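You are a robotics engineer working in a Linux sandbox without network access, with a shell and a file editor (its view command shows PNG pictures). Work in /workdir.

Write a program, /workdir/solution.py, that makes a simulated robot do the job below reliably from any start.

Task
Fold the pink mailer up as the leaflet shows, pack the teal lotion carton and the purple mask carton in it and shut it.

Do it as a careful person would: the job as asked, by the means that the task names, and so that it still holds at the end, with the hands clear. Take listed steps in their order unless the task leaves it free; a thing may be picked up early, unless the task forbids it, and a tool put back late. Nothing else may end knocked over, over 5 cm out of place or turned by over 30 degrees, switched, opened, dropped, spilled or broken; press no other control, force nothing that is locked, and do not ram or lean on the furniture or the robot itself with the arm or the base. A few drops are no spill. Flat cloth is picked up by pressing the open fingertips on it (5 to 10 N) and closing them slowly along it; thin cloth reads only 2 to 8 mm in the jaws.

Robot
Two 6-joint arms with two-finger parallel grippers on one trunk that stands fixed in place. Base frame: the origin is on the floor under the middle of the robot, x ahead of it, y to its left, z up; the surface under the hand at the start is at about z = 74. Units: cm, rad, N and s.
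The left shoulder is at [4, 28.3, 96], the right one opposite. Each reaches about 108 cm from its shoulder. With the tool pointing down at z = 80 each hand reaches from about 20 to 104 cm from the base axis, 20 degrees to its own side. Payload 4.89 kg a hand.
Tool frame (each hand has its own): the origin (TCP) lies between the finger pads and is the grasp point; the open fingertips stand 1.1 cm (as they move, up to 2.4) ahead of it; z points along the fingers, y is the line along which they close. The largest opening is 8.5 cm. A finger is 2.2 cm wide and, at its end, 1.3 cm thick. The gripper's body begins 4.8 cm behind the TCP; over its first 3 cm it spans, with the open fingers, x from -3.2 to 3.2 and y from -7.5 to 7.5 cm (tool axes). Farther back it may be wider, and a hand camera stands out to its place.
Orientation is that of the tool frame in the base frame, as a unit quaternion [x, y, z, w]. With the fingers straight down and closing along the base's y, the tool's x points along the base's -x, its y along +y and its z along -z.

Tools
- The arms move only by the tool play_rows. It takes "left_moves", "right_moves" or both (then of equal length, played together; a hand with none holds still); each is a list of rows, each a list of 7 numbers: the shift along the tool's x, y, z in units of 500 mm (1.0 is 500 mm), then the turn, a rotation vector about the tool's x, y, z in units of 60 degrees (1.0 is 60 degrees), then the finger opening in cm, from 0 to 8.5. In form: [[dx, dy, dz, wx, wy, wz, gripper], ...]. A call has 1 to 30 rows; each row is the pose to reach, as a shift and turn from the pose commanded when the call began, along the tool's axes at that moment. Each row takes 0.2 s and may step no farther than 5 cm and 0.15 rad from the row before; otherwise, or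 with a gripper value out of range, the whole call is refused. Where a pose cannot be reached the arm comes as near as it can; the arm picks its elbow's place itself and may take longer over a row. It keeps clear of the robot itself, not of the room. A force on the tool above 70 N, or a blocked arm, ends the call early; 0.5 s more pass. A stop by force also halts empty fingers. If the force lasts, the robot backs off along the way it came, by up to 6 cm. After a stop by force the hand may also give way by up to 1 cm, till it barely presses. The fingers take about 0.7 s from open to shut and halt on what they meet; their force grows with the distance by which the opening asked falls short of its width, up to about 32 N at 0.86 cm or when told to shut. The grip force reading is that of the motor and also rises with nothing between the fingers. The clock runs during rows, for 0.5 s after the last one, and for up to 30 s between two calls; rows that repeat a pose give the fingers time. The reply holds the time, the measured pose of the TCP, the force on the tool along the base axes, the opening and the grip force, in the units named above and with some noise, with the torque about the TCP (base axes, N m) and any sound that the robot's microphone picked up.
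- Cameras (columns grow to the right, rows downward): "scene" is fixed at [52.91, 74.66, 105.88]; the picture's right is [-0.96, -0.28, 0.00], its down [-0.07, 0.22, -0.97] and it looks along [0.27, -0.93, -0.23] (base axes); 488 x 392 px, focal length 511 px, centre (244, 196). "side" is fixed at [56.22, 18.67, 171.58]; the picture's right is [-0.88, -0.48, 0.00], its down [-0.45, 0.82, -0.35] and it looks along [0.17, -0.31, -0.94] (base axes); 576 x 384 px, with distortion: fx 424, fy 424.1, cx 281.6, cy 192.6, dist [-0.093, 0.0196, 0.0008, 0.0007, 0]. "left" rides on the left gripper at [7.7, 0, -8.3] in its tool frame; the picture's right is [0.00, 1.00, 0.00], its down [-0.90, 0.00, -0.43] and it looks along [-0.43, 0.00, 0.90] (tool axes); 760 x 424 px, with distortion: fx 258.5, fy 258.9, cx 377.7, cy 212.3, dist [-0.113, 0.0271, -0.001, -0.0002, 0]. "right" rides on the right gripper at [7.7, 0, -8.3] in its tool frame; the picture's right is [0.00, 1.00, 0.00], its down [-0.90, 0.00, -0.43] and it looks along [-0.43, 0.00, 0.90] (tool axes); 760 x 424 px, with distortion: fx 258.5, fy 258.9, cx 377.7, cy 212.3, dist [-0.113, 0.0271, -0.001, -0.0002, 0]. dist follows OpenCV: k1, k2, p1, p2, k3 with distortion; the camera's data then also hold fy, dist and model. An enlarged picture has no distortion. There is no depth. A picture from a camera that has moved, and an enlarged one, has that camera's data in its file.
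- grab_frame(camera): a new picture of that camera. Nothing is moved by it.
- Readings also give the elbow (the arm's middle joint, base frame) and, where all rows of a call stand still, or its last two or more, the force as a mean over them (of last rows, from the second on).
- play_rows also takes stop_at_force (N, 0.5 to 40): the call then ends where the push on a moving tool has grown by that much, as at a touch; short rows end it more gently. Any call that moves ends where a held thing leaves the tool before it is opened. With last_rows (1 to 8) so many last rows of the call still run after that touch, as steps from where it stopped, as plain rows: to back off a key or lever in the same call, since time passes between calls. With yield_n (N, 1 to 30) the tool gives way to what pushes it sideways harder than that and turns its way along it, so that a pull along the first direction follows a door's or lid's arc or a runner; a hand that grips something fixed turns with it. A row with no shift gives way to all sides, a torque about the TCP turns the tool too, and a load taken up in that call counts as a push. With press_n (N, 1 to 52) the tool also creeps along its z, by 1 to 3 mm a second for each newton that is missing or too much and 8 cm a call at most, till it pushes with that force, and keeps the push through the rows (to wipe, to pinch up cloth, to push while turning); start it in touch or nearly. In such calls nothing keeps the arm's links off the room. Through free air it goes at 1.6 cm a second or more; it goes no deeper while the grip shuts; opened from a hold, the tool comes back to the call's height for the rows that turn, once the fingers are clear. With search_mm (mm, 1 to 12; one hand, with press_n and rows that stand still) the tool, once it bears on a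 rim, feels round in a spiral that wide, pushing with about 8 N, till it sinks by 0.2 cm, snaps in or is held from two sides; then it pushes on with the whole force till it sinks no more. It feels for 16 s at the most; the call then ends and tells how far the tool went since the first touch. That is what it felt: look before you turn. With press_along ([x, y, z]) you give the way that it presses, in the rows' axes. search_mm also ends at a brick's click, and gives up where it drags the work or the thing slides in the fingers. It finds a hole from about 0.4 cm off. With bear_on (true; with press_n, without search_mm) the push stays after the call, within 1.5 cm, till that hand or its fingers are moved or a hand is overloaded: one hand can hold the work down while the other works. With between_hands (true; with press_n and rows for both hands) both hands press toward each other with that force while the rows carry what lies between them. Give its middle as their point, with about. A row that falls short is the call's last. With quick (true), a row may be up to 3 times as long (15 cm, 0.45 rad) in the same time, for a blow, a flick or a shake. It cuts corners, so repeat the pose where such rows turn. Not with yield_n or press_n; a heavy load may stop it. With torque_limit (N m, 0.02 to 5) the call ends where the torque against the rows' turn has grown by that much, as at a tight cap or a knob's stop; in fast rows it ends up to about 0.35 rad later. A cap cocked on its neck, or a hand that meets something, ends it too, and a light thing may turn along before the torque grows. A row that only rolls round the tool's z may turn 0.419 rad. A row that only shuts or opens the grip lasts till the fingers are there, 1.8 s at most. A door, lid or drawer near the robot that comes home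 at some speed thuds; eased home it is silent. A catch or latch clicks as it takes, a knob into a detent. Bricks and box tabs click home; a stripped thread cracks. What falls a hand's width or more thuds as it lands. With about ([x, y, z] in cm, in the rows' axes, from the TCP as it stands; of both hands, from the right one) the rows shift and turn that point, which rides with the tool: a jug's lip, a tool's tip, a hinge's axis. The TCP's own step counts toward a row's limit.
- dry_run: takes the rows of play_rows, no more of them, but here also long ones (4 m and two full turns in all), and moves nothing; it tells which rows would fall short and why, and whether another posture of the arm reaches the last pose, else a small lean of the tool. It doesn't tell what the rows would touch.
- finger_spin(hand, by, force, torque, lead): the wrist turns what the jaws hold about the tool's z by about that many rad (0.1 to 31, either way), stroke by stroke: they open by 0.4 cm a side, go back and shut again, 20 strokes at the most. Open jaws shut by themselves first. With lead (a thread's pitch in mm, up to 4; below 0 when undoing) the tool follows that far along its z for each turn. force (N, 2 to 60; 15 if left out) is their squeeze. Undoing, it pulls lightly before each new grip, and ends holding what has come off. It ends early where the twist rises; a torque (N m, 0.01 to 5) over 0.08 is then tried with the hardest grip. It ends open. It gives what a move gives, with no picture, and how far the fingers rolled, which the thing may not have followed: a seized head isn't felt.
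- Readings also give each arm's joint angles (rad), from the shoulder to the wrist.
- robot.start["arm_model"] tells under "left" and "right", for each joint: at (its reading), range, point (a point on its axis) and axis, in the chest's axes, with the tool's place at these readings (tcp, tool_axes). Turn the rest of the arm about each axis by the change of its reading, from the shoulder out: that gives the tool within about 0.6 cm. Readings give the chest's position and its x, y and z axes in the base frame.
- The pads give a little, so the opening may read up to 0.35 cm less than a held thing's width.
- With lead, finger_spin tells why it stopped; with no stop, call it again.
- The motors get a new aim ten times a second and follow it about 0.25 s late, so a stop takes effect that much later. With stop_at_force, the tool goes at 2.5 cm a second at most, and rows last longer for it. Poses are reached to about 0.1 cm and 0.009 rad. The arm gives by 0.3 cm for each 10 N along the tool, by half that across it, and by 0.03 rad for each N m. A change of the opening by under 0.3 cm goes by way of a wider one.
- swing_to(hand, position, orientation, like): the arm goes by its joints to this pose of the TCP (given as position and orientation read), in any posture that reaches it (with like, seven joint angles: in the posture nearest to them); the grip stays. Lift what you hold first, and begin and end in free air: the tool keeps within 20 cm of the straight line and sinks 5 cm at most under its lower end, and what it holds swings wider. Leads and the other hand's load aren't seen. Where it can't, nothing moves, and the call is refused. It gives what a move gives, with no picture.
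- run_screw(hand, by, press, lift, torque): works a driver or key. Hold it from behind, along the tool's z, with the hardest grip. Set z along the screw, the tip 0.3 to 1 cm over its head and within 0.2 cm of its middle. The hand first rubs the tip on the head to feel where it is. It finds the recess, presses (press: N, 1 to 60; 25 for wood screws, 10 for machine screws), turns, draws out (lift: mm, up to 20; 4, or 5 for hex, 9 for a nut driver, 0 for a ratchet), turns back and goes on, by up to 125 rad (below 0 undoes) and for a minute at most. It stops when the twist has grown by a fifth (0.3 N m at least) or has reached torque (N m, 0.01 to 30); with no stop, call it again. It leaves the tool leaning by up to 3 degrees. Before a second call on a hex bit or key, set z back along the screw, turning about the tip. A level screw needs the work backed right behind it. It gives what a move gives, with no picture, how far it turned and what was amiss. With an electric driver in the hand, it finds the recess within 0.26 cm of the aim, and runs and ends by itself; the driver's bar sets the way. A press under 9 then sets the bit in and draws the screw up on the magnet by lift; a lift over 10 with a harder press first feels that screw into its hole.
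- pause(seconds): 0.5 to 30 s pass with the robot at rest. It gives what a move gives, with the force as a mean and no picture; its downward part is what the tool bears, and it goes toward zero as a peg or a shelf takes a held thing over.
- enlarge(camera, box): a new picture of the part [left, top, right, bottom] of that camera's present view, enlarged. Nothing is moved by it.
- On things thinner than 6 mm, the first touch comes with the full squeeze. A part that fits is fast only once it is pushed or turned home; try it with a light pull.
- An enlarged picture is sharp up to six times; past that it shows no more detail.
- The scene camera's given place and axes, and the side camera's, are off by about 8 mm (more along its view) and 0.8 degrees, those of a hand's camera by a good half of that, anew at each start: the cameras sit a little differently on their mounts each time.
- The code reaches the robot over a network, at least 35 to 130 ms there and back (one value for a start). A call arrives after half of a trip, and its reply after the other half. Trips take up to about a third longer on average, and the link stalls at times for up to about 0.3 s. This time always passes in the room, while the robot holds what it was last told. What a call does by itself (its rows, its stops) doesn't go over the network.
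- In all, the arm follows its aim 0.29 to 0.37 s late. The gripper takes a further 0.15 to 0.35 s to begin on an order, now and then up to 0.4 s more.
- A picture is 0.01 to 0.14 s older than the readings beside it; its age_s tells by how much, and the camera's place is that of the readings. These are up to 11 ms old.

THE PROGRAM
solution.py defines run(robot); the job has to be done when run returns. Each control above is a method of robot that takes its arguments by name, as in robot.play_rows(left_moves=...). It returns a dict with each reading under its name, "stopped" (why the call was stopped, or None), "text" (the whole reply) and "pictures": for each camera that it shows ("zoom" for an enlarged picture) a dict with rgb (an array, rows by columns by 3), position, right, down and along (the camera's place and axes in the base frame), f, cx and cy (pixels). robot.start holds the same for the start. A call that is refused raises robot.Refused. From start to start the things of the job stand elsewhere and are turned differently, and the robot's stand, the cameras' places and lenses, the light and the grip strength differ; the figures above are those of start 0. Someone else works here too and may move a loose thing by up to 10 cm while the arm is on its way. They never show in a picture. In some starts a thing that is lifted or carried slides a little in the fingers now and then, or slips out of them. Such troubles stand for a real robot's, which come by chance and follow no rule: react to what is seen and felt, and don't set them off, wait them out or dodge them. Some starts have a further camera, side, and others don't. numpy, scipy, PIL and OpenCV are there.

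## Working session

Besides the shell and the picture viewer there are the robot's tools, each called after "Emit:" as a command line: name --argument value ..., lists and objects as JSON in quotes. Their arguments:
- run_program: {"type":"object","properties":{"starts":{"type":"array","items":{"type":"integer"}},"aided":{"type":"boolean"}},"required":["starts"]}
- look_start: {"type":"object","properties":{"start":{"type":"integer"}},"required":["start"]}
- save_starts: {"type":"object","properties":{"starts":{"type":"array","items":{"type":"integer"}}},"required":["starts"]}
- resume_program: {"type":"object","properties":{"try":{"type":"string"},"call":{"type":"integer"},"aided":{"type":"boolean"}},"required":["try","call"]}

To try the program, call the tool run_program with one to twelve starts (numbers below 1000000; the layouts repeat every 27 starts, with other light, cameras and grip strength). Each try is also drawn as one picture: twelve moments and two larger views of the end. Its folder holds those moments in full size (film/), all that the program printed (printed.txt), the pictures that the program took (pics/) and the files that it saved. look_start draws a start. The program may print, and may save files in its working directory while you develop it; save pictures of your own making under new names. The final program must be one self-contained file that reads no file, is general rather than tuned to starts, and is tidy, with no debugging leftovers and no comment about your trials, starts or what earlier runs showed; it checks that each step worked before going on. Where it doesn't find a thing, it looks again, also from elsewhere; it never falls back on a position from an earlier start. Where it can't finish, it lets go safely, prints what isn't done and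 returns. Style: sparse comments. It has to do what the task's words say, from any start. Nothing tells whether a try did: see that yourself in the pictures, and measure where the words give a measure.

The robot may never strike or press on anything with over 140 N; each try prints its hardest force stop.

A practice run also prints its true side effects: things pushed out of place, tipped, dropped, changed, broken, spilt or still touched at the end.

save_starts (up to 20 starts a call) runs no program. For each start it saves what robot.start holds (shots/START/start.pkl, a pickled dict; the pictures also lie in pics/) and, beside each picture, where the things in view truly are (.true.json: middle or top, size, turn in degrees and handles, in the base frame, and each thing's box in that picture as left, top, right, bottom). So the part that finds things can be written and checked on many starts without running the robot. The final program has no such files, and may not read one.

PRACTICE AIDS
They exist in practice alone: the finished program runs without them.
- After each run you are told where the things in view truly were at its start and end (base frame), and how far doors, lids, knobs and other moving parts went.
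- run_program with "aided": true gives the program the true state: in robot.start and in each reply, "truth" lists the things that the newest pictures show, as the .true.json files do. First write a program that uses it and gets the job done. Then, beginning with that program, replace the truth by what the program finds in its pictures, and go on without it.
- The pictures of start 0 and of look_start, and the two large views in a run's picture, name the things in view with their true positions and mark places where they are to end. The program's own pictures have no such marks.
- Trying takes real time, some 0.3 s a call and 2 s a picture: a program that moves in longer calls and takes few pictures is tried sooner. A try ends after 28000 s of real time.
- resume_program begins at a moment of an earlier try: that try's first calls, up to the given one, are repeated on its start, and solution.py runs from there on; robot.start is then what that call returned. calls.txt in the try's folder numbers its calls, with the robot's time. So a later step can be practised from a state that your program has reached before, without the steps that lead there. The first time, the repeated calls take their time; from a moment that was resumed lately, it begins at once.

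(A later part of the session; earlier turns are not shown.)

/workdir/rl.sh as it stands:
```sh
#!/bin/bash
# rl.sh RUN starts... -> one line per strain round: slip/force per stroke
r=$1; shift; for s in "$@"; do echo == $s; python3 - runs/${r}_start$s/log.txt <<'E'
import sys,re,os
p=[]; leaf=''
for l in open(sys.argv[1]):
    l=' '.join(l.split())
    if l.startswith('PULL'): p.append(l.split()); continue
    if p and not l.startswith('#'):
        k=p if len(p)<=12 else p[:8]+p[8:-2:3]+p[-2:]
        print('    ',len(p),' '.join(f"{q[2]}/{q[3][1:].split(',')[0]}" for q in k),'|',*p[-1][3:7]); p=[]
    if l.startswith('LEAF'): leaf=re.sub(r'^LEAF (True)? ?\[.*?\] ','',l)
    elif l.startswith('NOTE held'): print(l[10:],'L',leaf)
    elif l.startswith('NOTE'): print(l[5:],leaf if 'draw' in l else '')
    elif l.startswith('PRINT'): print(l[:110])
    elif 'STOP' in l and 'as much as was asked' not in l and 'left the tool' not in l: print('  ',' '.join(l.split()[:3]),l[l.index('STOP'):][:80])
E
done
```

```bash
cd /workdir && sed -n 300,760p dev/job.py
```

```text
                        and self.choose_grasp(carton, state, [carton.lean]))

            if not clear():
                self.persist(f'move the {carton.name} aside', lambda: self.set_aside(carton, self.work_zone()), clear, 4)

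    def put_in(self, carton):
        """The teal carton goes on the floor against the back wall, the purple one across it."""
        arms = self.arms
        hand, _ = self.pick(carton, [carton.lean])
        side, grip = -1 if hand == 'left' else 1, arms.aim[hand][2]
        y, z, lean, roll = (.4, .78, 10, 0) if carton is TEAL else (-.5, 4.1, 20, 90)

        def at(frame, x, y, z):
            return (*tip(frame.at(x, y, z), frame.tool(-90, lean, roll), carton.width)[:2], grip)

        frame = place_of(self.mailer).on(side)
        arms.go(hand, at(frame, 23, -1, 4.5), at(frame, 17, -1, 8.3), step=2.5, settle=2, carrying=True)
        self.see_mailer(self.look(HAND[-side]))
        frame = place_of(self.mailer).on(side)
        arms.go(hand, at(frame, 17, -1, 8.3), at(frame, 0, -1, 8.3), at(frame, 0, y, 7.8), step=2, carrying=True)
        arms.touch(hand, at(frame, 0, y, z), step=.6)
        if arms.pose(hand)[0][2] > at(frame, 0, y, z + .9)[0][2]:
            raise Trouble(f'the {carton.name} does not go in')
        self.taken = None
        arms.grip(hand, carton.width + 1)
        arms.go(hand, backed(arms.aim[hand], 2), backed(arms.aim[hand], 12), step=2)

    def is_inside(self, carton, box):
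        frame = box.on(-1 if box.origin[1] > 0 else 1)
        hand = HAND[frame.side]
        self.arms.go(hand, tip(frame.at(2, 1, 26), frame.tool(-90, 10)), settle=2)
        view, = self.look(hand)
        self.stand_by(frame.side)
        x, y = np.meshgrid(np.arange(-7.75, 8, .5), np.arange(-4.75, 5, .5))
        opening = box.origin + np.dstack([x, y, 0 * x + 6.2]) @ box.axes.T
        return sample(view.colours[carton.colour][0], view.project(opening)).sum() / 4 > 6

    def pack(self, carton):
        def packed():
            if self.is_inside(carton, self.locate()):
                return True
            self.find_carton(carton, self.views)

        self.see_carton(carton, self.views, 14)
        self.persist(f'pack the {carton.name}', lambda: self.put_in(carton), packed, 4)
        del self.cartons[carton]

    # Freeing the blank from the leaflet's stand

    def under_stand(self):
        return place_of(self.leaflet).local(MAILER.rim(self.mailer)).T[:2]

    def tab(self):
        """Place on the stand of the side wall's tab that is nearest to it."""
        tabs = [place_of(self.leaflet).local(place_of(self.mailer).at(21.55 * side, 0, 0))[:2] for side in HAND]
        return max(tabs, key=lambda p: p[1])

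    def hooked(self):
        along, depth = self.tab()
        return any(self.mailer.get(h + ' inner') for h in HANDS) and abs(along) < LEAFLET.width / 2 + 1.2 and depth > -1.4

    def catch(self, beyond=-.5):
        """Where along the stand the blank reaches under it, and how deep."""
        if self.leaflet:
            x, y = self.under_stand()
            under = (np.abs(x) < LEAFLET.width / 2) & (y > (-1.6 if self.hooked() else beyond))
            if under.any():
                depth = y[under].max()
                ends = x[under & (y > min(.2, depth - .1)) & ((y < 1.2) | (np.abs(x) > LEAFLET.width / 2 - .7))]
                middle = (ends.min() + ends.max()) / 2 if len(ends) else x[under].mean()
                return np.clip(x[under][y[under].argmax()], middle - 2, middle + 2), depth

    def loose(self, beyond=-.5):
        """The card is out of the stand's joint, though a tab may still be hooked behind the board."""
        return not self.catch(beyond) or self.hooked() and self.catch()[1] < .4

    def catch_point(self):
        return place_of(self.leaflet).at(self.catch()[0], 0, 0)

    def crease(self, wall):
        """Frame on the middle of a wall's crease, its y pointing into the blank."""
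        blank, (_, point, (x, y), _) = place_of(self.mailer), PANELS[wall]
        return Place(blank.at(*point, CARD / 2), blank.yaw + np.degrees(np.arctan2(x, -y)))

    def far_wall(self):
        def merit(crease):
            return crease.dir(0, 1, 0) @ (unit(self.catch_point() - crease.origin) + vec(.5, 0, 0))

        return max(HANDLES, key=lambda wall: merit(self.crease(wall)))

    def handle(self, wall):
        """Point of the crease from which the pull is nearly square to the wall."""
        crease, half = self.crease(wall), HANDLES[wall]
        x, y, _ = crease.local(self.catch_point())
        slant = np.tan(np.radians(.3 * wrap(self.leaflet['yaw'] - crease.yaw)))
        low, high = (-half, half - 3.5) if slant > 0 else (3.5 - half, half)
        return Place(crease.at(np.clip(x + y * slant, low, high), 0, 0), crease.yaw)

    def near_end(self, wall):
        crease = self.crease(wall)
        return Place(crease.at(-HANDLES[wall] * np.clip(8 * crease.dir(1, 0, 0)[0], -1, 1), 0, 0), crease.yaw)

    def see_both(self):
        bent = [{wall: angle} for wall in HANDLES if self.mailer.get(wall) for angle in (55, 18)]
        self.locate(*bent)
        if not self.see_leaflet(self.views):
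            self.leaflet = None
            if not any(self.see_leaflet(self.tour(stops)) for stops in (SURVEY[:1], SECOND_SURVEY)):
                self.leaflet = dict(self.home)
                raise Trouble('the leaflet is not seen')

    def track(self, point):
        """A caught blank may creep by itself: look again and note how fast this point of it goes."""
        before, then = point(), self.seen
        if self.see_mailer(self.look(), good=.4):
            self.speed = (point() - before) / (self.seen - then + .5)
        if np.linalg.norm(self.speed) > 1:
            self.speed = np.zeros(3)
            raise Trouble('the mailer has moved')

    def shortfall(self, wall):
        end = self.near_end(wall)
        return end.at(0, -2.4, 0)[0] + abs(end.dir(1.1, 0, 0)[0]) + .5 - self.edge + 5 * self.speed[0]

    def make_room(self, by):
        """Set aside the cartons that blank and stand would meet on this way."""
        x, y = Plan.local(place_of(self.leaflet))
        both = Plan.cover(MAILER, self.mailer) | (np.abs(x) < LEAFLET.width / 2) & (y > 0) & (y < LEAFLET.depth)
        swept = np.any([np.roll(both, (2 * t * by[1::-1]).astype(int), (0, 1)) for t in np.linspace(0, 1, 16)], axis=0)
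        for carton, state in list(self.cartons.items()):
            if swept[Plan.cover(carton, state)].any():
                self.set_aside(carton, Plan.distance(swept) < 3)

    def draw_out(self, wall):
        """Slide the blank, and the stand with it, until the wall overhangs the table."""
        self.make_room(vec(-max(self.shortfall(wall), 0) - 3, 0, 0))
        for extra in range(3, 11):
            _log('  NOTE draw', wall, self.catch() and round(self.shortfall(wall), 1), self.speed[:2])
            if not self.catch() or self.shortfall(wall) < 0:
                return
            blank = place_of(self.mailer)
            self.slide(Place(blank.origin - vec(1.1 * self.shortfall(wall) + extra + 14 * max(self.speed[0], 0), 0, 0), blank.yaw), caught=True)
            self.leaflet['x'] += (self.mailer['x'] - blank.origin[0]) / 2
            self.see_both()
        raise Trouble('the blank does not slide')

    def take_wall(self, wall, side):
        """Bend the overhanging wall upright and seat the fingertips in its crease, where it cannot pull out."""
        arms, hand = self.arms, HAND[side]
        arms.go(hand, shifted(on_wall(self.near_end(wall).on(side), 3, .2, 50, OPEN), 9 * UP + 3 * self.speed), step=4.5, settle=1)
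        self.track(lambda: self.crease(wall).origin)
        frame = Place(self.near_end(wall).origin + 4 * self.speed, self.crease(wall).yaw, side)
        out = max(-.4, (frame.origin[0] + abs(frame.dir(1.1, 0, 0)[0]) + .4 - self.edge) / frame.dir(0, 1, 0)[0] - 3.4)
        self.mailer[wall] = 100
        arms.go(hand, on_wall(frame, 3, .2, 50, OPEN))
        arms.go(hand, on_wall(frame, out, .2, 50, OPEN), on_wall(frame, out + .2, 1.5, 50, 7.5), on_wall(frame, 1.2, 1.9, 50), step=.7, settle=2)
        arms.grip(hand, SHUT)
        seat = Place(np.maximum(frame.origin, [self.edge + 2.5, -99, 0]), frame.yaw, side)
        arms.go(hand, on_wall(frame, 0, 3.4, 90), on_wall(seat, 0, 3.4, 90), step=1, turn=.1)
        self.pinch(hand)
        arms.go(hand, on_wall(seat, 0, 3.4, 90, .9), on_wall(seat, 0, 3.4, 90, .9), on_wall(seat, 0, -.15, 90, .9), step=.5, settle=2)
        self.seat(seat)
        self.move_both(seat.origin - self.near_end(wall).origin)

    def retake_wall(self, frame):
        """Take the raised wall anew, from above or from elsewhere along its crease."""
        arms, hand, wide = self.arms, HAND[frame.side], on_wall(frame, .7, .6, 85, 8)
        across, _, height = frame.local(arms.fingertips(hand))
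        arms.go(hand, shifted(wide, frame.dir(across, 0, 0) if height < 3 else 8 * UP), settle=3)
        arms.go(hand, wide, on_wall(frame, 0, .2, 90), step=1.5, settle=1)
        self.seat(frame)

    def seat(self, frame):
        self.pinch(HAND[frame.side])
        self.arms.go(HAND[frame.side], on_wall(frame, 0, -.1 if frame.origin[0] > self.edge + 1 else .3, 100), turn=.1)
        self.grasp = frame

    def move_both(self, by):
        for state in (self.mailer, self.leaflet):
            state.update(x=state['x'] + by[0], y=state['y'] + by[1])

    def draw_by(self, distance):
        """Move the held blank, and the stand with it, toward the robot."""
        frame = Place(self.grasp.origin - vec(distance, 0, 0), self.grasp.yaw, self.grasp.side)
        self.arms.go(HAND[frame.side], on_wall(self.grasp, 0, .4, 100), on_wall(frame, 0, .4, 100), step=1.2)
        self.seat(frame)

    def watch(self, along):
        """Look at blank and stand while one hand holds the wall."""
        arms, side = self.arms, -self.grasp.side
        board = place_of(self.leaflet).on(side)
        beside = 13 + max(board.local(self.grasp.origin)[0], side * along)
        for back in (13, 22):
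            pose = tip(board.at(beside + back - 13, -back, 5 + back), board.tool(-35, 28), OPEN)
            if arms.move({HAND[side]: [pose]}, settle=2):
                arms.wait(.5)
            arms.aim[HAND[side]] = (*arms.pose(HAND[side]), OPEN)
            views = self.look(HAND[side])
            if self.see_mailer(views, good=.4) and self.see_leaflet(views):
                return
        raise Trouble('the blank and the stand are not both seen')

    def reach_board(self, along, turns):
        """Pose of the free hand on the board; first moves the work to where that is in reach."""
        side = -self.grasp.side
        for nearer in np.arange(min(self.grasp.origin[0] - self.edge - 2.5, 0), 15, 2):
            for lean, twist, height in BOARD_POSES[1::-1] if self.mailer.get('front') else BOARD_POSES:
                pose, by = on_board(self.leaflet, along, height, lean, twist * side, OPEN), vec(-nearer, 0, 0)
                if self.arms.reaches(HAND[side], *[shifted(swung(pose, self.catch_point(), UP, t), by + vec(1, 0, 0)) for t in turns]):
                    if abs(nearer) > .5:
                        self.draw_by(nearer)
                        self.move_both(by)
                    return shifted(pose, by)
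        raise Trouble('the leaflet is out of reach')

    def strain(self, along, slant, twists=(), dwells=()):
        """Draw the held wall back while the free hand stops the board, turned to within this slant of the pull."""
        arms, holder, hand = self.arms, HAND[self.grasp.side], HAND[-self.grasp.side]
        ahead, way = place_of(self.leaflet).dir(0, 1, 0), unit((self.catch_point() - self.grasp.origin) * [1, 1, 0])
        square = np.degrees(np.arcsin(np.cross(ahead, way)[2]))
        goals = [square - np.clip(square, -slant, slant)] + [square + k * np.sign(square) for k in twists]
        pose = self.reach_board(along, (0, *goals[-2:], *goals[1:2]))
        catch, held, limit, dwells = self.catch_point(), shifted(arms.aim[holder], .3 * UP), min(max(self.catch()[1], 1) + 5.5, 10), list(dwells)
        arms.go(hand, shifted(pose, 6 * UP - ahead), shifted(pose, -1.2 * ahead))
        arms.touch(hand, shifted(pose, 1.5 * ahead), step=.5)
        flat, play = held, 0
        if self.mailer.get('front'):
            held, play = tip(self.grasp.at(0, 0, -.1), self.grasp.tool(0, 0, 38), COCKED), COCKED + .5
            arms.go(holder, on_wall(self.grasp, 0, .1, 90, 1.5), on_wall(self.grasp, 0, .1, 90, 2), held, turn=.1, settle=1)
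        stop, turn, drawn, step, phase, pulls = arms.aim[hand], 0, 0, 1.4, 0, []
        while len(pulls) < 30 and drawn < limit and (phase < len(goals) or dwells):
            goal = goals[min(phase, len(goals) - 1)]
            turn, drawn = turn + np.clip(goal - turn, -8, 8), drawn + step
            stopped = arms.move({holder: [shifted(held, -drawn * way)], hand: [swung(stop, catch, UP, turn)]}, step=.7, turn=.1, settle=2)
            pulls.append(arms.force(holder) @ way)
            _log(f"  PULL {turn:.0f} {turn:.0f}:{drawn - pulls[-1] / 16:.1f} P{pulls[-1]:.0f},{arms.force(hand) @ way:.0f},{arms.force(hand) @ np.cross(UP, way):.0f},{arms.force(hand)[2]:.0f} g{arms.opening(holder):.2f} M{arms.last[hand + '_moment'][2]:.1f} A{arms.force(holder) @ np.cross(UP, way):.0f}", stopped or '')
            pried = arms.opening(holder) - play
            if stopped or pried > .7:
                self.strength = np.clip(pulls[-1], self.strength - 8, self.strength - 2).clip(30)
            if stopped or pried > 1.3 or arms.opening(holder) < .1 or len(pulls) > 2 and max(pulls[-2:]) < 5:
                break
            wanted = min(self.strength, 44 + 5 * phase if twists else 99, pulls[-1] if pried > .6 else 99)
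            if 0 < phase < len(goals) and abs(arms.last[hand + '_moment'][2]) > .036 * pulls[-1] > .9:
                goals[phase] = goal = turn
            if turn == goal and (pulls[-1] > wanted - 5 or twists and (phase or len(pulls) > 6)):
                phase += 1
                if dwells:
                    arms.wait(dwells.pop())
            step = np.clip((wanted - arms.force(holder) @ way) / 16, -.6, 1.1 if pulls[-1] < 22 else .9 if twists else .45)
        _log(_snap(self, holder))
        by, ahead = (max(arms.force(holder) @ way, 0) / 16 * way + arms.aim[holder][0] - held[0]) * [1, 1, 0], rz(turn) @ ahead
        arms.go(holder, shifted(held, by), step=1)
        if play:
            arms.go(holder, shifted(on_wall(self.grasp, 0, .1, 90, 1.5), by), shifted(flat, by), turn=.1, settle=2)
        arms.go(hand, shifted(arms.aim[hand], -1.2 * ahead), shifted(arms.aim[hand], 7 * UP - ahead), step=2)
        self.grasp = Place(self.grasp.origin + by, self.grasp.yaw, self.grasp.side)
        self.mailer.update(state_of(Place(place_of(self.mailer).origin + by, self.mailer['yaw'])))
        self.leaflet.update(state_of(Place(catch + rz(turn * .6) @ (place_of(self.leaflet).origin - catch), self.leaflet['yaw'] + turn * .6)))

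    def work_loose(self, wall, stalled):
        """Twisting walks the card out, with more leverage where it stalls; under the stand's corner it only creeps."""
        along, (x, y) = self.catch()[0], self.under_stand()
        if ((np.abs(np.abs(x) - LEAFLET.width / 2 + .9) < .4) & (y > .3)).any():
            _log('  NOTE creep')
            self.strain(np.clip(along, -14.5, 14.5), 27, dwells=(15,) * 8)
        elif stalled:
            _log('  NOTE lever')
            self.strain(np.clip(along - 12 * np.sign(wrap(self.leaflet['yaw'] - self.crease(wall).yaw)), -15.5, 15.5), 90, dwells=(3, 3))
        else:
            self.strain(np.clip(along, -15.5, 15.5), 11, twists=(14, -14, 14, -14, 0))

    def pull_free(self):
        """One hand holds the blank by the wall opposite the catch while the other works the stand off it."""
        arms, wall = self.arms, next((wall for wall in HANDLES if self.mailer.get(wall)), self.far_wall())
        raised = self.mailer.get(wall, 0) > 35
        if not raised:
            self.draw_out(wall)
        if not self.catch():
            return
        along, depths = self.catch()[0], []
        side = 1 if .8 * place_of(self.leaflet).at(along, -14, 0)[1] > self.handle(wall).origin[1] else -1
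        if raised:
            self.retake_wall(self.handle(wall).on(side))
            self.mailer[wall] = 100
        else:
            self.take_wall(wall, side)
        while True:
            self.watch(along)
            _log('  NOTE held', HAND[side], 't', round(arms.last['time']), self.grasp.origin[:2].round(), self.crease(wall).local(self.grasp.origin)[:2].round(1), 'skew', round(wrap(self.leaflet['yaw'] - self.crease(wall).yaw)), self.catch() and self.crease(wall).local(self.catch_point())[:2].round(1), 'str', round(self.strength))
            if self.loose() or len(depths) > 7 and self.catch()[1] > depths[-7] - .4:
                break
            along = self.catch()[0]
            depths.append(self.catch()[1])
            if not near(self.handle(wall), self.grasp, 2, 7) or not .15 < arms.opening(HAND[side]) < .6:
                self.retake_wall(self.handle(wall).on(side))
                _log('  NOTE regrip')
            self.work_loose(wall, len(depths) > 1 and abs(depths[-1] - depths[-2]) < .3)
        if self.grasp.origin[0] < self.edge + 1:
            self.set_down()
        arms.grip(HAND[side], 8)
        arms.shift(HAND[side], 12 * UP)

    def set_down(self):
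        """Bring the held blank back over the table, as far as the stand leaves room, and always far enough to lie there."""
        x, y = self.under_stand()
        room = 30 if self.catch() else -y[np.abs(x) < LEAFLET.width / 2 + 3].max(initial=-30) - 3.5
        by = max(min(self.edge + 2.5 - self.grasp.origin[0], room), self.edge + 4 - place_of(self.mailer).at(*MIDDLE)[0], 0)
        self.draw_by(-by)
        self.mailer['x'] += by

    def line_up(self, goal):
        """Slide the blank until the stand that hangs on it is at the goal."""
        self.make_room(goal.origin - place_of(self.leaflet).origin)
        for _ in range(4):
            board, blank = place_of(self.leaflet), place_of(self.mailer)
            if near(board, goal, 3, 7) or not self.hooked():
                return
            self.slide(Place(goal.at(*board.local(blank.origin)), blank.yaw + wrap(goal.yaw - board.yaw)))
            self.leaflet.update(state_of(Place(place_of(self.mailer).at(*blank.local(board.origin)), board.yaw + self.mailer['yaw'] - blank.yaw)))
            self.see_both()

    def unhook(self):
        """A fingertip pins the blank while the other hand pushes the stand sideways, off the tab."""
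        arms, home, (x, _) = self.arms, place_of(self.home), self.under_stand()
        tab, centre = self.tab()[0], home.local(self.spot.origin)[0]
        side = min(HAND, key=lambda s: np.abs(x - tab + 22 * s - centre).max() - .5 * s * tab)
        travel = 23 - side * tab
        travel /= np.ceil(travel / 14)
        self.line_up(Place([max(self.edge + 28, 84), home.at(side * travel, 0, 0)[1], self.top], home.yaw))
        if not self.hooked():
            return
        frame, pusher, holder, tab = place_of(self.leaflet).on(side), HAND[side], HAND[-side], side * self.tab()[0]
        pin = against(frame.at(min(tab - 3, 17.5), -3.5 if tab + travel > 17 else -2.6, CARD), UP, frame.tool(-155, 30))
        end, way = against(frame.at(LEAFLET.width / 2, 1, 2.2), frame.dir(1, 0, 0), frame.tool(-15, 45)), frame.dir(-1, 0, 0)
        arms.go(pusher, shifted(end, frame.dir(4, -6, 11)), shifted(end, frame.dir(2.5, 0, 8)))
        arms.ease(pusher, shifted(end, -2.5 * way))
        arms.go(holder, shifted(pin, frame.dir(0, -3, 11)), shifted(pin, UP), settle=1)
        arms.bear(holder, 40)
        _log('  NOTE unhook side', side, 'tab', round(tab, 1), 'travel', round(travel, 1), 't', round(arms.last['time']))
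        gone = 0
        for _ in range(20):
            push = -arms.force(pusher) @ way
            if gone > travel + .5:
                break
            gone += np.clip((46 - push) / 20, 0, 2)
            arms.move({pusher: [shifted(end, gone * way)]}, step=.5, settle=2)
            _log(f"  PULL 0 0:{gone:.1f} P{-arms.force(pusher) @ way:.0f},{arms.force(holder) @ way:.0f},{arms.force(pusher) @ frame.dir(0, 1, 0):.0f},{arms.force(pusher)[2]:.0f} A{arms.force(holder)[2]:.0f} {arms.force(holder) @ frame.dir(0, 1, 0):.0f}")
        _log(_snap(self, holder))
        arms.go(pusher, shifted(arms.aim[pusher], -3 * way), shifted(arms.aim[pusher], frame.dir(8, -4, 12)), step=2)
        self.lift_off(holder)
        self.leaflet.update(state_of(Place(frame.origin + gone * way, frame.yaw)))

    def push_leaflet(self):
        ahead = place_of(self.leaflet).dir(0, 1, 0)
        now, goal = ([on_board(state, 13 * side, 4.5, 45) for side in HAND] for state in (self.leaflet, self.home))
        self.arms.both(*([shifted(pose, 8 * UP - 5 * ahead), shifted(pose, -2 * ahead)] for pose in now))
        self.arms.move({h: [a, shifted(b, -.5 * ahead)] for h, a, b in zip(HANDS, now, goal)}, step=1, stop_at_force=20)
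        self.leaflet = {**self.home, 'x': (self.home['x'] + self.leaflet['x']) / 2}
        self.arms.both(*([shifted(self.arms.aim[h], by) for by in (-3 * ahead, 8 * UP - 8 * ahead)] for h in HANDS))

    def flatten(self, wall):
        """One fingertip pins the blank while the other rocks down on the wall that served as a handle."""
        blank, overhang = place_of(self.mailer), self.edge - self.crease(wall).origin[0]
        if overhang > 1:
            return self.slide(Place(blank.origin + vec(overhang + 3, 0, 0), blank.yaw))
        frame = self.crease(wall).on(-1 if self.crease(wall).origin[1] > 0 else 1)
        arms, hand, flat = self.arms, HAND[frame.side], tip(frame.at(0, .8, -.35), frame.tool(0, 0, 90), 7.5)
        way = [swung(flat, frame.at(0, 5.2, 0), np.cross(frame.dir(0, -1, 0), UP), a) for a in (36, 24, 12, 0)]
        arms.go(hand, shifted(way[0], 10 * UP), shifted(way[0], 2 * UP))
        arms.go(hand, *way, step=.6, turn=.08)
        arms.wait(8)
        self.lift_off(hand)

    def free_blank(self):
        def seen(test):
            return lambda: self.see_both() or test()

        def back():
            return near(place_of(self.leaflet), place_of(self.home), 3.2, 12) or self.leaflet['x'] > self.home['x'] - 1

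        def flatten():
            for wall in HANDLES:
                if self.mailer.get(wall, 0) > 30:
                    self.persist('flatten the blank', lambda: self.flatten(wall), seen(lambda: self.mailer[wall] < 30), 4)

        if not self.catch():
            return
        try:
            self.persist('free the blank from the leaflet', self.pull_free, seen(lambda: self.loose(.3)))
            if self.hooked():
                flatten()
                self.persist('unhook the blank from the leaflet', self.unhook, seen(lambda: not self.hooked()), 5)
        finally:
            if not seen(back)():
                self.persist('put the leaflet back', self.push_leaflet, seen(back))
        flatten()

    # Moving the mailer

    def plan_stroke(self, blank, goal, haste=1):
        """Largest part of the way to the goal that two fingertips pressed on the blank can slide it."""
        start, end, turn = blank.at(*MIDDLE), goal.at(*MIDDLE), wrap(goal.yaw - blank.yaw)
        if np.linalg.norm(end - start) > 5 and abs(turn) > 15:
            turn = 0.
        best = None
        for part in np.linspace(1, .1, 10):
            if abs(turn * part) > 62:
                continue
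            way = []
            for t in np.linspace(0, part, 9):
                yaw = blank.yaw + turn * t
                way.append(Place(start + (end - start) * t - rz(yaw) @ MIDDLE, yaw))
            tracks = [np.array([w.at(x, y, CARD) for w in way]) for x, y in PRESS_POINTS]
            tracks = [t for t in tracks if t[:, 0].min() > self.edge + 2.5 and t[:, 0].max() < max(self.edge + 30, 86)]
            for a in [t for t in tracks if all(within_reach(-1, p) for p in t)]:
                for b in [t for t in tracks if all(within_reach(1, p) for p in t)]:
                    span = np.linalg.norm(a[0] - b[0])
                    score = part ** haste * min(span, 34) ** 1.5 + .01 * span
                    if (a - b)[:, 1].min() > 15 and (best is None or score > best[0]):
                        best = score, way, (a, b), turn * part
        if best is None:
            raise Trouble('the blank is out of reach')
        return best[1:]

    def slide(self, goal, caught=False):
        arms, blank = self.arms, place_of(self.mailer)
        way, tracks, turn = self.plan_stroke(blank, goal, 3 if caught else 1)
        ways = []
        for side, track in zip(HAND, tracks):
            rolls = np.linspace(-turn / 2, turn / 2, len(track)) * side
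            ways.append([against(p, UP, self.spot.on(side).tool(-45, 24, r)) for p, r in zip(track, rolls)])
        arms.both(*([shifted(w[0], 11 * UP)] for w in ways), settle=2)
        if caught:
            self.track(lambda: place_of(self.mailer).at(*MIDDLE))
            lead = place_of(self.mailer).origin - blank.origin + 4 * self.speed
            ways = [[shifted(p, lead * (1 - k / (len(w) - 1))) for k, p in enumerate(w)] for w in ways]
        else:
            self.confirm()
        arms.both(*([shifted(w[0], 2.5 * UP)] for w in ways), step=2.5)
        if arms.move({h: [shifted(w[0], .6 * UP)] for h, w in zip(HANDS, ways)}, step=1, stop_at_force=5):
            raise Trouble('something lies on the blank')
        if not (arms.move({h: [shifted(w[0], -.75 * UP)] for h, w in zip(HANDS, ways)}, step=.4, settle=1)
                or arms.move({h: [shifted(p, -.75 * UP) for p in w[1:]] for h, w in zip(HANDS, ways)}, step=.8, settle=1)):
            self.mailer.update(state_of(way[-1]))
        arms.run({h: [shifted(arms.aim[h], rise * UP) for rise in (.75, 1.5, 2.8, 11)] for h in HANDS})

    def bring_to_edge(self):
        def in_place():
            blank = self.locate()
            off = blank.origin - self.reversed.origin
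            self.see_leaflet(self.views)
            for carton in self.cartons:
                self.see_carton(carton, self.views, 12)
            return abs(wrap(blank.yaw - self.reversed.yaw)) < 6 and abs(off[0]) < 1.5 and abs(off[1]) < 2.5

        def stroke():
            if self.catch(.6):
                self.free_blank()
            self.clear_way()
            self.slide(self.reversed)
```

```bash
cd /workdir && for s in 4 31 14 41; do ./rl.sh 067 $s | cut -c1-220; done
```

```text
== 4
draw left inner 4.1 [0. 0.] [92.64 -15.95] -88.7 [-7.5 3.2]
draw left inner 0.1 [ 0.05 -0.01] [88.00 -15.66] -85.3 [-7.2 4.6]
draw left inner -3.1 [ 0.03 -0.01] [84.97 -15.41] -83.7 [-7.4 5.1]
left t 75 [56. -5.] [ 2.3 -0.1] skew 21 [-1.8 32.5] str 56 L [89.08 -16.13] -83.5 [-7.4 5.3]
regrip 
     13 -8:0.5/14 -8:1.0/25 -8:1.4/32 -8:1.8/37 -8:2.1/39 -16:2.6/37 -24:3.2/39 -32:3.9/38 -33:4.2/44 -25:5.8/52 -19:5.8/57 | P57,-59,2,16 g1.21 M-2.4 A-3
left t 113 [51. -0.] [-3.2 -0.1] skew -25 [ 3.5 34.8] str 54 L [82.70 -15.57] -128.5 [-0.9 2.6]
regrip 
     12 8:0.3/17 10:0.7/29 10:1.2/36 10:1.4/40 18:1.7/40 26:2.3/39 34:3.1/36 35:4.3/31 27:3.9/51 35:4.3/47 27:4.2/56 21:4.9/41 | P41,-43,-3,12 g1.92 M1.9 A4
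left t 153 [51. -3.] [0.5 0.1] skew 23 [-3.7 35. ] str 44 L [86.75 -15.86] -82.5 [-7.9 2.2]
     11 -5:0.4/16 -5:0.6/30 -5:0.9/39 -13:1.4/37 -21:1.8/37 -29:2.3/36 -30:3.3/28 -22:3.2/45 -30:3.6/37 -22:3.3/49 -16:2.9/50 | P50,-54,3,16 g0.54 M-2.2 A-5
left t 186 [53. -2.] [0.9 0.1] skew -22 [ 3.8 35. ] str 44 L [86.01 -13.48] -125.6 [-0.2 2.2]
lever 
     7 0:0.9/8 0:1.8/11 0:2.8/12 0:3.9/13 0:4.9/14 0:6.0/14 0:6.9/18 | P18,-18,1,12 g0.34 M0.7 A-3
left t 210 [49. -0.] [-0.1 -0.1] skew 19 [-1.7 33.6] str 44 L [82.54 -12.71] -85.2 [-5.5 4.3]
     15 -6:0.4/15 -6:0.9/25 -6:1.2/35 -6:1.4/40 -14:1.8/39 -22:2.1/39 -30:2.5/37 -31:2.5/44 -23:2.5/44 -31:3.5/44 -15:3.4/47 -17:3.3/46 | P46,-46,2,5 g0.40 M-1.0 A-3
left t 251 [52. 0.] [-0.1 0.2] skew 1 [-3.1 37.3] str 44 L [87.42 -12.66] -104.2 [-6.6 -0.2]
PRINT move the purple mask carton aside: the purple mask carton has moved
unhook side -1 tab 4.0 travel 9.4 t 335 
     16 0:2.0/31 0:2.8/33 0:3.4/39 0:3.8/39 0:4.2/38 0:4.6/38 0:5.0/38 0:5.3/39 0:5.7/38 0:6.9/39 0:9.6/9 0:11.5/10 | P10,13,-11,8 A38 0
unhook side -1 tab 4.1 travel 9.4 t 399 
     20 0:2.0/33 0:2.6/40 0:2.9/42 0:3.1/42 0:3.3/43 0:3.5/42 0:3.7/42 0:3.9/42 0:4.2/41 0:4.9/41 0:6.0/38 0:7.2/6 0:9.2/5 0:11.2/9 | P9,14,-10,6 A39 -3
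unhook side -1 tab 4.5 travel 9.2 t 467 
     20 0:2.0/36 0:2.5/41 0:2.7/43 0:2.9/43 0:3.1/43 0:3.2/42 0:3.4/44 0:3.5/42 0:3.7/42 0:4.2/39 0:5.3/39 0:6.4/34 0:7.0/38 0:7.4/39 | P39,23,11,2 A41 -7
== 31
draw left inner 4.2 [0. 0.] [92.72 -16.07] -88.4 [-7.8 3.3]
draw left inner 0.1 [0.05 0. ] [87.83 -15.77] -85.1 [-7.3 4.8]
draw left inner -3.1 [0.03 0.03] [84.97 -15.55] -83.2 [-7.4 5.2]
left t 78 [56. -7.] [ 2.2 -0.4] skew 19 [-1.8 32.3] str 56 L [89.43 -16.89] -83.1 [-7.6 5.4]
regrip 
     11 -6:-0.1/24 -6:0.2/33 -6:0.3/42 -14:1.2/30 -22:2.1/31 -30:2.8/33 -31:3.4/38 -23:3.8/43 -31:4.6/40 -23:5.5/42 -17:6.0/47 | P47,-52,2,20 g2.33 M-1.9 A-4
left t 115 [51. -2.] [-3.1 -0.1] skew -25 [ 3.4 34.6] str 48 L [82.78 -16.67] -126.9 [-1.1 2.8]
regrip 
     9 8:0.2/19 10:1.1/22 10:1.3/33 10:1.5/41 18:1.9/37 26:2.5/39 34:3.8/27 35:4.3/33 27:4.8/39 | P39,-40,-3,13 g1.92 M0.9 A3
left t 152 [51. -5.] [ 0.4 -0.3] skew 4 [-2. 36.] str 40 L [86.15 -15.93] -98.1 [-5.3 1.3]
     9 0:0.0/22 0:0.2/34 0:0.3/38 -8:0.6/34 -15:1.1/32 -7:1.1/41 -15:1.8/28 -7:2.2/34 -1:2.1/42 | P42,-43,4,13 g0.57 M-1.6 A-4
left t 182 [54. -5.] [-0.1 -0.3] skew -21 [ 3.8 35.1] str 40 L [88.26 -14.34] -122.4 [1.4 2.2]
     11 4:0.4/17 4:0.7/29 4:0.9/37 12:1.2/34 20:1.7/32 28:2.1/34 29:2.2/38 21:2.3/39 29:3.6/19 21:3.6/36 15:3.4/43 | P43,-42,-2,11 g0.59 M1.6 A4
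left t 216 [52. -4.] [-0.9 -0.2] skew 1 [-4.2 37.4] str 40 L [89.04 -13.09] -98.9 [-6.1 -0.3]
PRINT move the purple mask carton aside: the purple mask carton has moved
unhook side -1 tab 2.0 travel 10.4 t 317 
     20 0:2.0/32 0:2.7/38 0:3.1/41 0:3.4/41 0:3.6/40 0:3.9/40 0:4.2/39 0:4.5/37 0:5.0/37 0:6.4/36 0:7.8/37 0:9.2/37 0:9.7/37 0:10.1/32 | P32,21,7,3 A40 -7
unhook side -1 tab 2.5 travel 10.2 t 389 
     13 0:2.0/30 0:2.8/38 0:3.2/41 0:3.4/42 0:3.7/41 0:3.9/41 0:4.1/41 0:4.4/34 0:5.0/38 0:9.4/6 0:11.4/8 | P8,14,-9,6 A40 -3
unhook side -1 tab 2.7 travel 10.1 t 451 
     16 0:2.0/29 0:2.8/38 0:3.3/40 0:3.6/39 0:3.9/39 0:4.3/40 0:4.6/38 0:4.9/38 0:5.4/37 0:6.7/35 0:9.9/7 0:11.8/9 | P9,14,-11,6 A38 -1
   #297 t499 slide:1298 STOP stopped in row 6 (right hand): the force on the tool passed its limit at 70
== 14
draw right inner 1.7 [0. 0.] [99.33 12.45] -98.5 [0.3 3.7]
draw right inner 0.5 [0.02 0.03] [96.30 11.71] -98.9 [0.1 4.6]
draw right inner -2.3 [0.06 0. ] [92.79 11.40] -98.9 [-0. 5.]
left t 76 [66. 20.] [ 2.3 -0.3] skew 15 [-1.9 32.2] str 56 L [96.63 9.73] -100.6 [-0.1 5.5]
regrip 
     11 -2:0.3/17 -2:0.5/31 -2:0.8/40 -10:1.6/31 -18:2.6/29 -26:3.5/28 -27:4.1/34 -19:4.7/39 -27:5.3/43 -19:5.9/47 -13:6.5/47 | P47,-40,1,15 g0.42 M-1.7 A-5
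left t 120 [53. 25.] [-3.5 -0.2] skew -14 [ 3.4 35.5] str 56 L [86.25 8.33] -129.0 [5.5 1.8]
regrip 
     10 0:0.5/15 0:1.0/24 0:1.4/32 0:1.8/38 0:2.1/39 8:2.4/39 16:2.9/41 24:3.7/36 24:4.8/31 16:4.8/46 | P46,-44,-3,14 g0.49 M1.6 A3
left t 161 [55. 23.] [ 2.7 -0.2] skew 28 [-3.4 34.8] str 56 L [89.73 11.23] -87.3 [-2.6 2.5]
regrip 
     12 -8:0.5/14 -13:1.1/22 -13:1.9/24 -13:2.1/35 -13:2.5/39 -13:2.6/42 -21:3.0/38 -29:3.4/42 -37:4.0/39 -38:4.6/40 -30:4.7/48 -22:4.4/59 | P59,-59,-2,19 g0.39 M-2.2 A-2
left t 207 [47. 28.] [-0.2 -0.1] skew 1 [-4. 37.3] str 56 L [80.95 11.28] -114.6 [-4.6 -0.2]
PRINT move the purple mask carton aside: the purple mask carton has moved
unhook side 1 tab -0.8 travel 11.9 t 326 
     20 0:2.0/26 0:3.0/35 0:3.6/40 0:3.9/40 0:4.2/41 0:4.5/39 0:4.8/41 0:5.1/40 0:5.3/41 0:6.3/36 0:7.8/36 0:9.2/36 0:9.7/37 0:10.2/36 | P36,21,9,-1 A38 -6
PRINT move the purple mask carton aside: the purple mask carton has moved
unhook side 1 tab -0.3 travel 11.6 t 408 
     20 0:2.0/24 0:3.1/34 0:3.7/38 0:4.1/40 0:4.4/39 0:4.7/39 0:5.1/40 0:5.4/37 0:5.8/36 0:7.3/36 0:8.8/37 0:10.2/38 0:10.6/38 0:11.0/38 | P38,22,9,-0 A39 -7
unhook side 1 tab 0.2 travel 11.5 t 479 
     20 0:2.0/27 0:2.9/35 0:3.5/39 0:3.8/39 0:4.2/39 0:4.5/39 0:4.9/39 0:5.2/39 0:5.6/39 0:6.9/37 0:8.3/36 0:9.9/36 0:10.4/34 0:11.0/36 | P36,21,8,3 A39 -6
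== 41
draw right inner 1.8 [0. 0.] [99.43 12.55] -98.8 [0.4 3.7]
draw right inner -0.0 [0.03 0.03] [95.62 11.67] -99.9 [0.2 4.7]
left t 57 [66. 23.] [ 1.8 -0.5] skew 21 [-1.8 32.5] str 56 L [96.51 10.76] -97.0 [0. 5.3]
regrip 
     12 -8:0.4/15 -8:1.3/20 -8:1.8/30 -8:2.5/33 -8:2.9/36 -8:3.2/40 -16:3.7/35 -24:4.6/36 -32:5.3/37 -33:6.3/33 -25:6.3/48 -17:6.8/46 | P46,-49,3,15 g2.43 M-1.8 A-3
left t 100 [51. 28.] [-3.1 0.5] skew 1 [-3.8 37.2] str 48 L [83.58 10.56] -116.8 [-1.2 -0.1]
   #84 t104 draw_by:1040 STOP stopped in row 13 (left hand): the force on the tool passed its limit at 77
PRINT free the blank from the leaflet: a move was stopped: stopped in row 13 (left hand): the force on the too
PRINT move the purple mask carton aside: the purple mask carton has moved
unhook side 1 tab 2.6 travel 10.1 t 256 
     20 0:2.0/26 0:3.0/35 0:3.5/40 0:3.8/41 0:4.1/42 0:4.3/42 0:4.5/41 0:4.8/42 0:5.0/38 0:6.2/38 0:7.5/39 0:8.8/37 0:9.3/32 0:10.0/37 | P37,22,11,3 A39 -7
PRINT move the purple mask carton aside: the purple mask carton is out of reach
unhook side 1 tab 3.0 travel 10.0 t 343 
     20 0:2.0/26 0:3.0/36 0:3.5/41 0:3.8/43 0:3.9/44 0:4.0/44 0:4.1/42 0:4.3/44 0:4.4/42 0:5.0/43 0:5.6/42 0:6.2/42 0:6.4/42 0:6.6/41 | P41,22,12,-1 A41 -7
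unhook side 1 tab 3.6 travel 9.7 t 410 
     15 0:2.0/26 0:3.0/34 0:3.6/37 0:4.1/38 0:4.5/37 0:4.9/37 0:5.4/37 0:5.8/38 0:6.2/37 0:7.6/37 0:8.5/-0 0:10.5/7 | P7,15,-8,5 A39 -4
unhook side 1 tab 3.8 travel 9.6 t 471 
     18 0:2.0/27 0:2.9/35 0:3.5/40 0:3.8/42 0:4.0/41 0:4.2/41 0:4.4/41 0:4.7/40 0:5.0/40 0:6.1/37 0:7.4/37 0:9.9/6 0:11.9/7 | P7,14,-8,6 A39 -3
```

```bash
cd /workdir && for s in 13 17 6 22 18 49; do ./rl.sh 067 $s | cut -c1-200; done
```

```text
== 13
draw front 16.4 [0. 0.] [97.29 9.89] -89.9 [16.9 5.1]
draw front -0.0 [ 0.01 -0. ] [82.28 5.65] -101.5 [17. 5.3]
left t 62 [56. -0.] [ 4.4 -0. ] skew 35 [-6.3 25. ] str 56 L [83.83 5.13] -101.6 [16.9 5.3]
regrip 
creep 
     11 0:1.4/1 0:2.2/5 0:2.6/17 0:3.0/28 0:3.1/32 0:3.3/37 0:3.5/42 0:3.6/46 0:3.9/49 0:4.1/52 0:5.6/36 | P36,-34,-5,15 g4.71 M1.6 A4
left t 121 [55. 7.] [-2.8 0.1] skew 33 [-6. 25.] str 44 L [78.42 11.61] -93.5 [16.8 5.6]
regrip 
creep 
     9 0:1.4/-0 0:2.0/7 0:2.4/19 0:2.8/30 0:3.0/35 0:3.1/40 0:4.0/34 0:4.2/37 0:5.2/28 | P28,-26,-4,11 g4.71 M1.3 A1
left t 195 [51. 8.] [-2.9 -0. ] skew 30 [-5.9 25.1] str 30 L [73.11 17.89] -83.1 [16.7 5.7]
regrip 
creep 
     10 0:1.2/3 0:1.6/14 0:1.9/25 0:2.2/29 0:2.7/28 0:3.0/29 0:3.3/27 0:3.4/30 0:3.7/29 0:4.1/27 | P27,-27,-2,10 g4.27 M1.4 A-3
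left t 364 [51. 9.] [-2.8 0.1] skew 27 [-5.9 25.8] str 30 L [73.11 21.94] -76.7 [16.9 5.2]
regrip 
creep 
== 17
draw front 13.2 [0. 0.] [95.20 -0.42] -102.5 [-14.5 7.7]
draw front -2.5 [0.04 0.01] [82.64 2.42] -89.8 [-14.4 7.7]
right t 103 [61. 16.] [-4.4 0.1] skew -21 [ 3.6 24.2] str 56 L [86.14 3.72] -89.2 [-14.4 7.7]
regrip 
creep 
     16 0:1.3/2 0:2.2/5 0:2.6/16 0:3.0/28 0:3.1/34 0:3.2/39 0:3.3/45 0:3.4/50 0:3.5/54 0:4.3/56 0:5.1/56 0:5.4/54 | P54,-49,9,16 g3.39 M-2.3 A-5
right t 279 [57. 10.] [ 2.5 -0.1] skew -29 [ 3.6 25.7] str 56 L [77.95 -0.44] -109.8 [-14.2 6.4]
regrip 
creep 
     17 0:1.3/2 0:2.2/4 0:2.6/17 0:2.9/28 0:3.0/34 0:3.1/40 0:3.2/46 0:3.3/52 0:3.5/55 0:4.3/55 0:6.7/38 0:6.9/43 0:7.1/47 | P47,-38,9,20 g3.47 M-1.9 A-3
right t 427 [54. 13.] [ 1. -0.1] skew -33 [ 3.8 27.4] str 56 L [74.95 0.40] -116.1 [-14.1 4.8]
creep 
     16 0:1.4/1 0:2.4/2 0:2.8/13 0:3.3/23 0:3.4/28 0:3.6/32 0:3.8/36 0:4.0/40 0:4.3/42 0:5.0/52 0:7.8/30 0:8.8/21 | P21,-17,4,12 g3.52 M-0.6 A-2
right t 489 [52. 13.] [2.1 0.1] skew -34 [ 4.6 28. ] str 56 L [73.69 1.95] -116.9 [-13.4 3.9]
regrip 
     3 8:1.4/-0 13:2.4/1 13:3.5/2 | P2,-1,1,1 g2.89 M-0.0 A-0
== 6
draw front 9.1 [0. 0.] [93.49 2.57] -78.0 [5.7 2. ]
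draw front 3.1 [0.04 0.08] [87.32 -0.22] -78.9 [5.7 2.8]
draw front -3.0 [0.04 0.13] [80.67 -1.49] -78.6 [5.7 3.4]
left t 77 [56. -8.] [4.1 0.1] skew 29 [-4.8 28.5] str 56 L [84.38 -2.72] -78.4 [5.8 3.3]
regrip 
     9 -8:1.2/3 -10:2.5/0 -10:3.2/6 -10:3.7/15 -10:4.4/23 -10:4.9/29 -10:5.7/31 -18:8.2/4 -26:9.4/3 | P3,-7,-0,4 g2.93 M0.3 A-0
left t 121 [48. -2.] [-7.6 -7.3] skew 0 [-2. 28.5] str 56 L [84.50 3.74] -64.5 [-4.5 3.2]
PRINT free the blank from the leaflet: the card is not between the fingers
PRINT fold the back wall up: the leaflet is not seen
draw front 5.4 [ 0.01 -0.01] LEAF False [0.42] None None
draw front -2.7 [0.01 0.02] [79.81 3.56] -62.5 [-5.5 4.7]
right t 226 [56. -1.] [-5.2 -0.3] skew 0 [-2. 28.] str 56 L [85.68 3.17] -62.3 [-6.9 3.6]
regrip 
     17 0:-0.1/23 0:0.1/35 0:0.2/42 -8:0.6/37 -14:0.7/47 -6:0.8/49 2:0.7/54 10:0.4/60 14:0.3/55 -10:0.5/57 2:0.5/57 -0:0.5/55 -0:0.5/57 | P57,-57,-6,12 g3.63 M-1.6 A1
right t 278 [57. -4.] [-1.5 -0.2] skew 0 [-2. 27.9] str 56 L [85.42 0.72] -69.2 [-6.2 3.8]
lever 
     9 0:1.0/7 0:1.3/18 0:1.7/30 0:1.9/34 0:2.0/39 0:2.2/43 0:2.3/50 0:2.3/55 0:2.5/55 | P55,-51,-7,13 g3.39 M-2.4 A9
right t 316 [55. -5.] [-0.1 -0.3] skew 0 [-2. 27.4] str 56 L [82.73 -3.44] -79.4 [-5.6 4.2]
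regrip 
     12 0:-0.0/23 0:0.1/34 0:0.3/42 -8:0.6/39 -14:0.8/45 -6:0.8/50 2:0.8/54 -6:0.8/53 -14:1.2/50 -6:1.3/54 2:1.2/57 -0:1.3/55 | P55,-55,-4,13 g3.48 M-2.5 A-1
right t 362 [55. -3.] [-1.1 -0.2] skew 0 [-2. 27.7] str 56 L [82.45 -7.68] -89.8 [-5.5 4. ]
regrip 
lever 
     10 0:1.4/1 0:2.2/5 0:2.6/16 0:3.1/26 0:3.2/32 0:3.3/36 0:3.5/41 0:3.6/46 0:3.7/51 0:3.9/54 | P54,-50,-5,12 g3.54 M-2.3 A9
right t 413 [52. -2.] [-0.8 -0.4] skew 0 [-2. 27.5] str 56 L [79.52 -7.68] -92.7 [-5.2 4.2]
lever 
     12 0:1.4/-0 0:2.1/7 0:2.5/18 0:3.1/26 0:3.3/30 0:3.5/34 0:3.7/37 0:3.9/41 0:4.1/46 0:4.4/48 0:4.6/52 0:4.6/56 | P56,-51,-6,14 g3.37 M-2.5 A10
right t 462 [51. -2.] [ 1.2 -0.1] skew 0 [-2. 27.6] str 56 L [77.31 -11.46] -106.2 [-4.6 4.1]
regrip 
lever 
     10 0:1.3/2 0:2.0/8 0:2.3/20 0:2.9/29 0:3.0/34 0:3.1/40 0:3.2/45 0:3.5/48 0:3.6/53 0:3.7/56 | P56,-51,-7,13 g3.44 M-2.4 A11
right t 512 [52. 2.] [-0.9 -0.1] skew 0 [-2. 27.3] str 56 L [73.67 -15.55] -122.7 [-4.1 4.3]
regrip 
lever 
== 22
draw front 23.8 [0. 0.] [104.83 -4.57] -90.5 [-5.9 7.3]
draw front 9.7 [ 0.18 -0.21] [90.56 -2.93] -87.3 [-6. 6.4]
draw front 3.8 [ 0.42 -0.04] [83.61 -2.64] -88.9 [-5.5 6.2]
PRINT free the blank from the leaflet: the mailer is not found in the shape expected
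PRINT fold the back wall up: the mailer is not found in the shape expected
draw front 26.9 [0.52 0.01] [106.32 -4.61] -86.7 [-4.5 6.1]
draw front 24.1 [ 0.04 -0.01] [106.71 -4.96] -90.5 [-3.9 5.2]
   #159 t260 slide:1297 STOP stopped in row 5 (left hand): the force on the tool passed its limit at 70 
draw front 20.2 [-0.09 -0.12] [105.12 -6.50] -90.0 [-3.9 3.9]
   #170 t276 slide:1298 STOP stopped in row 3 (right hand): the force on the tool passed its limit at 70
draw front 18.2 [-0.1 -0.01] [103.58 -6.74] -89.8 [-3.8 3.9]
   #181 t291 slide:1298 STOP stopped in row 5 (left hand): the force on the tool passed its limit at 70 
draw front 17.5 [ 0.01 -0. ] [102.24 -6.11] -91.1 [-3.8 3.9]
   #191 t306 slide:1297 STOP stopped in row 5 (right hand): the force on the tool passed its limit at 70
draw front 17.4 [-0.01 -0.01] [102.38 -5.39] -92.7 [-3.4 3.8]
draw front -5.8 [-0.03 0.07] [78.59 -1.73] -86.0 [-3.8 4.5]
right t 362 [56. 6.] [-5.2 -0.6] skew 1 [-2.2 26.2] str 56 L [84.88 2.73] -75.4 [-7.5 5.5]
regrip 
     3 0:1.2/3 0:2.3/3 0:3.3/4 | P4,-4,2,5 g3.06 M-0.2 A-2
right t 394 [54. 3.] [ 1.9 -0.8] skew 2 [-2. 28.2] str 56 L [83.90 3.88] -98.1 [2.4 3.6]
regrip 
     12 0:-0.1/24 0:0.1/36 0:0.2/42 -8:0.2/43 0:0.2/49 8:0.2/54 0:0.4/52 -8:0.3/57 0:0.3/57 8:0.3/56 0:0.4/55 -1:0.4/54 | P54,-55,-9,8 g4.06 M0.7 A8
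right t 441 [56. 6.] [-1.3 -0.8] skew 1 [-2. 27.2] str 56 L [83.91 3.63] -101.2 [2.7 4.5]
     12 0:-0.0/23 0:0.1/35 0:0.2/43 8:0.0/46 0:0.2/47 -8:0.2/53 0:0.2/55 8:0.1/57 0:0.2/54 -8:0.2/56 0:0.2/56 0:0.2/56 | P56,-55,-9,10 g3.80 M-0.8 A6
right t 478 [56. 6.] [-1. -1.] skew 1 [-2. 27.1] str 56 L [83.87 3.58] -102.0 [2.8 4.6]
lever 
     9 0:1.3/2 0:1.7/12 0:2.3/21 0:2.7/32 0:2.9/36 0:3.1/40 0:3.2/45 0:3.4/50 0:6.0/14 | P14,-18,-5,6 g5.34 M-0.6 A3
right t 513 [50. 7.] [ 1.9 -5. ] skew 1 [-2. 27.7] str 48 L [82.75 -0.30] -113.4 [2.5 4. ]
regrip 
== 18
draw left inner 9.4 [0. 0.] [98.67 -3.22] -87.8 [14.3 2.4]
   #16 t32 slide:1298 STOP stopped in row 22 (right hand): the force on the tool passed its limit at 7
draw left inner 0.5 [0.01 0.01] [89.39 -2.68] -85.3 [14.1 2.4]
draw left inner -2.8 [0.04 0.03] [85.81 -2.55] -86.3 [14.5 2.7]
left t 82 [ 56. -13.] [ 2.4 -0.1] skew 17 [-2.6 34. ] str 56 L [89.27 -2.45] -87.5 [14.7 3.5]
regrip 
creep 
     13 0:0.1/20 0:0.2/36 0:0.4/41 0:0.6/45 0:0.7/50 0:0.8/55 0:1.1/54 0:1.4/52 0:1.5/52 0:1.8/45 0:1.8/45 | P45,-45,1,11 g0.67 M-0.6 A-1
left t 242 [ 55. -10.] [-1.1 -0.2] skew 15 [-2.8 35.2] str 46 L [89.26 -1.54] -88.6 [14.7 2.3]
creep 
     11 0:0.1/21 0:0.4/34 0:0.5/40 0:0.5/45 0:0.7/46 0:0.7/46 0:0.9/44 0:1.0/44 0:1.0/46 0:1.1/45 0:1.1/47 | P47,-44,1,10 g0.52 M-0.7 A-1
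left t 396 [55. -9.] [-1.1 -0.1] skew 12 [-2.8 35.1] str 46 L [89.33 -0.84] -90.2 [14.6 2.3]
creep 
== 49
draw front 23.4 [0. 0.] [105.03 -4.08] -93.5 [-6.4 6.4]
draw front 10.0 [ 0.13 -0.23] [91.02 -2.37] -88.4 [-6.1 6.4]
draw front 4.1 [ 0.37 -0.07] [84.03 -1.85] -88.6 [-5.6 6.2]
PRINT free the blank from the leaflet: something lies on the blank
draw front 15.5 [0.41 0.03] [95.94 -2.22] -91.1 [-5.5 5.7]
draw front -1.4 [ 0.48 -0.08] [78.67 1.11] -84.3 [-4.9 5.6]
   #84 t154 take_wall:1011 STOP stopped in row 9 (right hand): the force on the tool passed its limit at 80
PRINT free the blank from the leaflet: a move was stopped: stopped in row 9 (right hand): the force on the too
draw front 13.0 [0.53 0.06] [93.36 2.89] -87.6 [-4.9 5.2]
draw front -1.7 [0.47 0.03] [78.85 0.45] -96.4 [-4.3 5.4]
   #107 t202 take_wall:1011 STOP stopped in row 7 (right hand): the force on the tool passed its limit at 84
PRINT free the blank from the leaflet: a move was stopped: stopped in row 7 (right hand): the force on the too
PRINT Stopped: could not free the blank from the leaflet. Not done: fold the back wall up.
```

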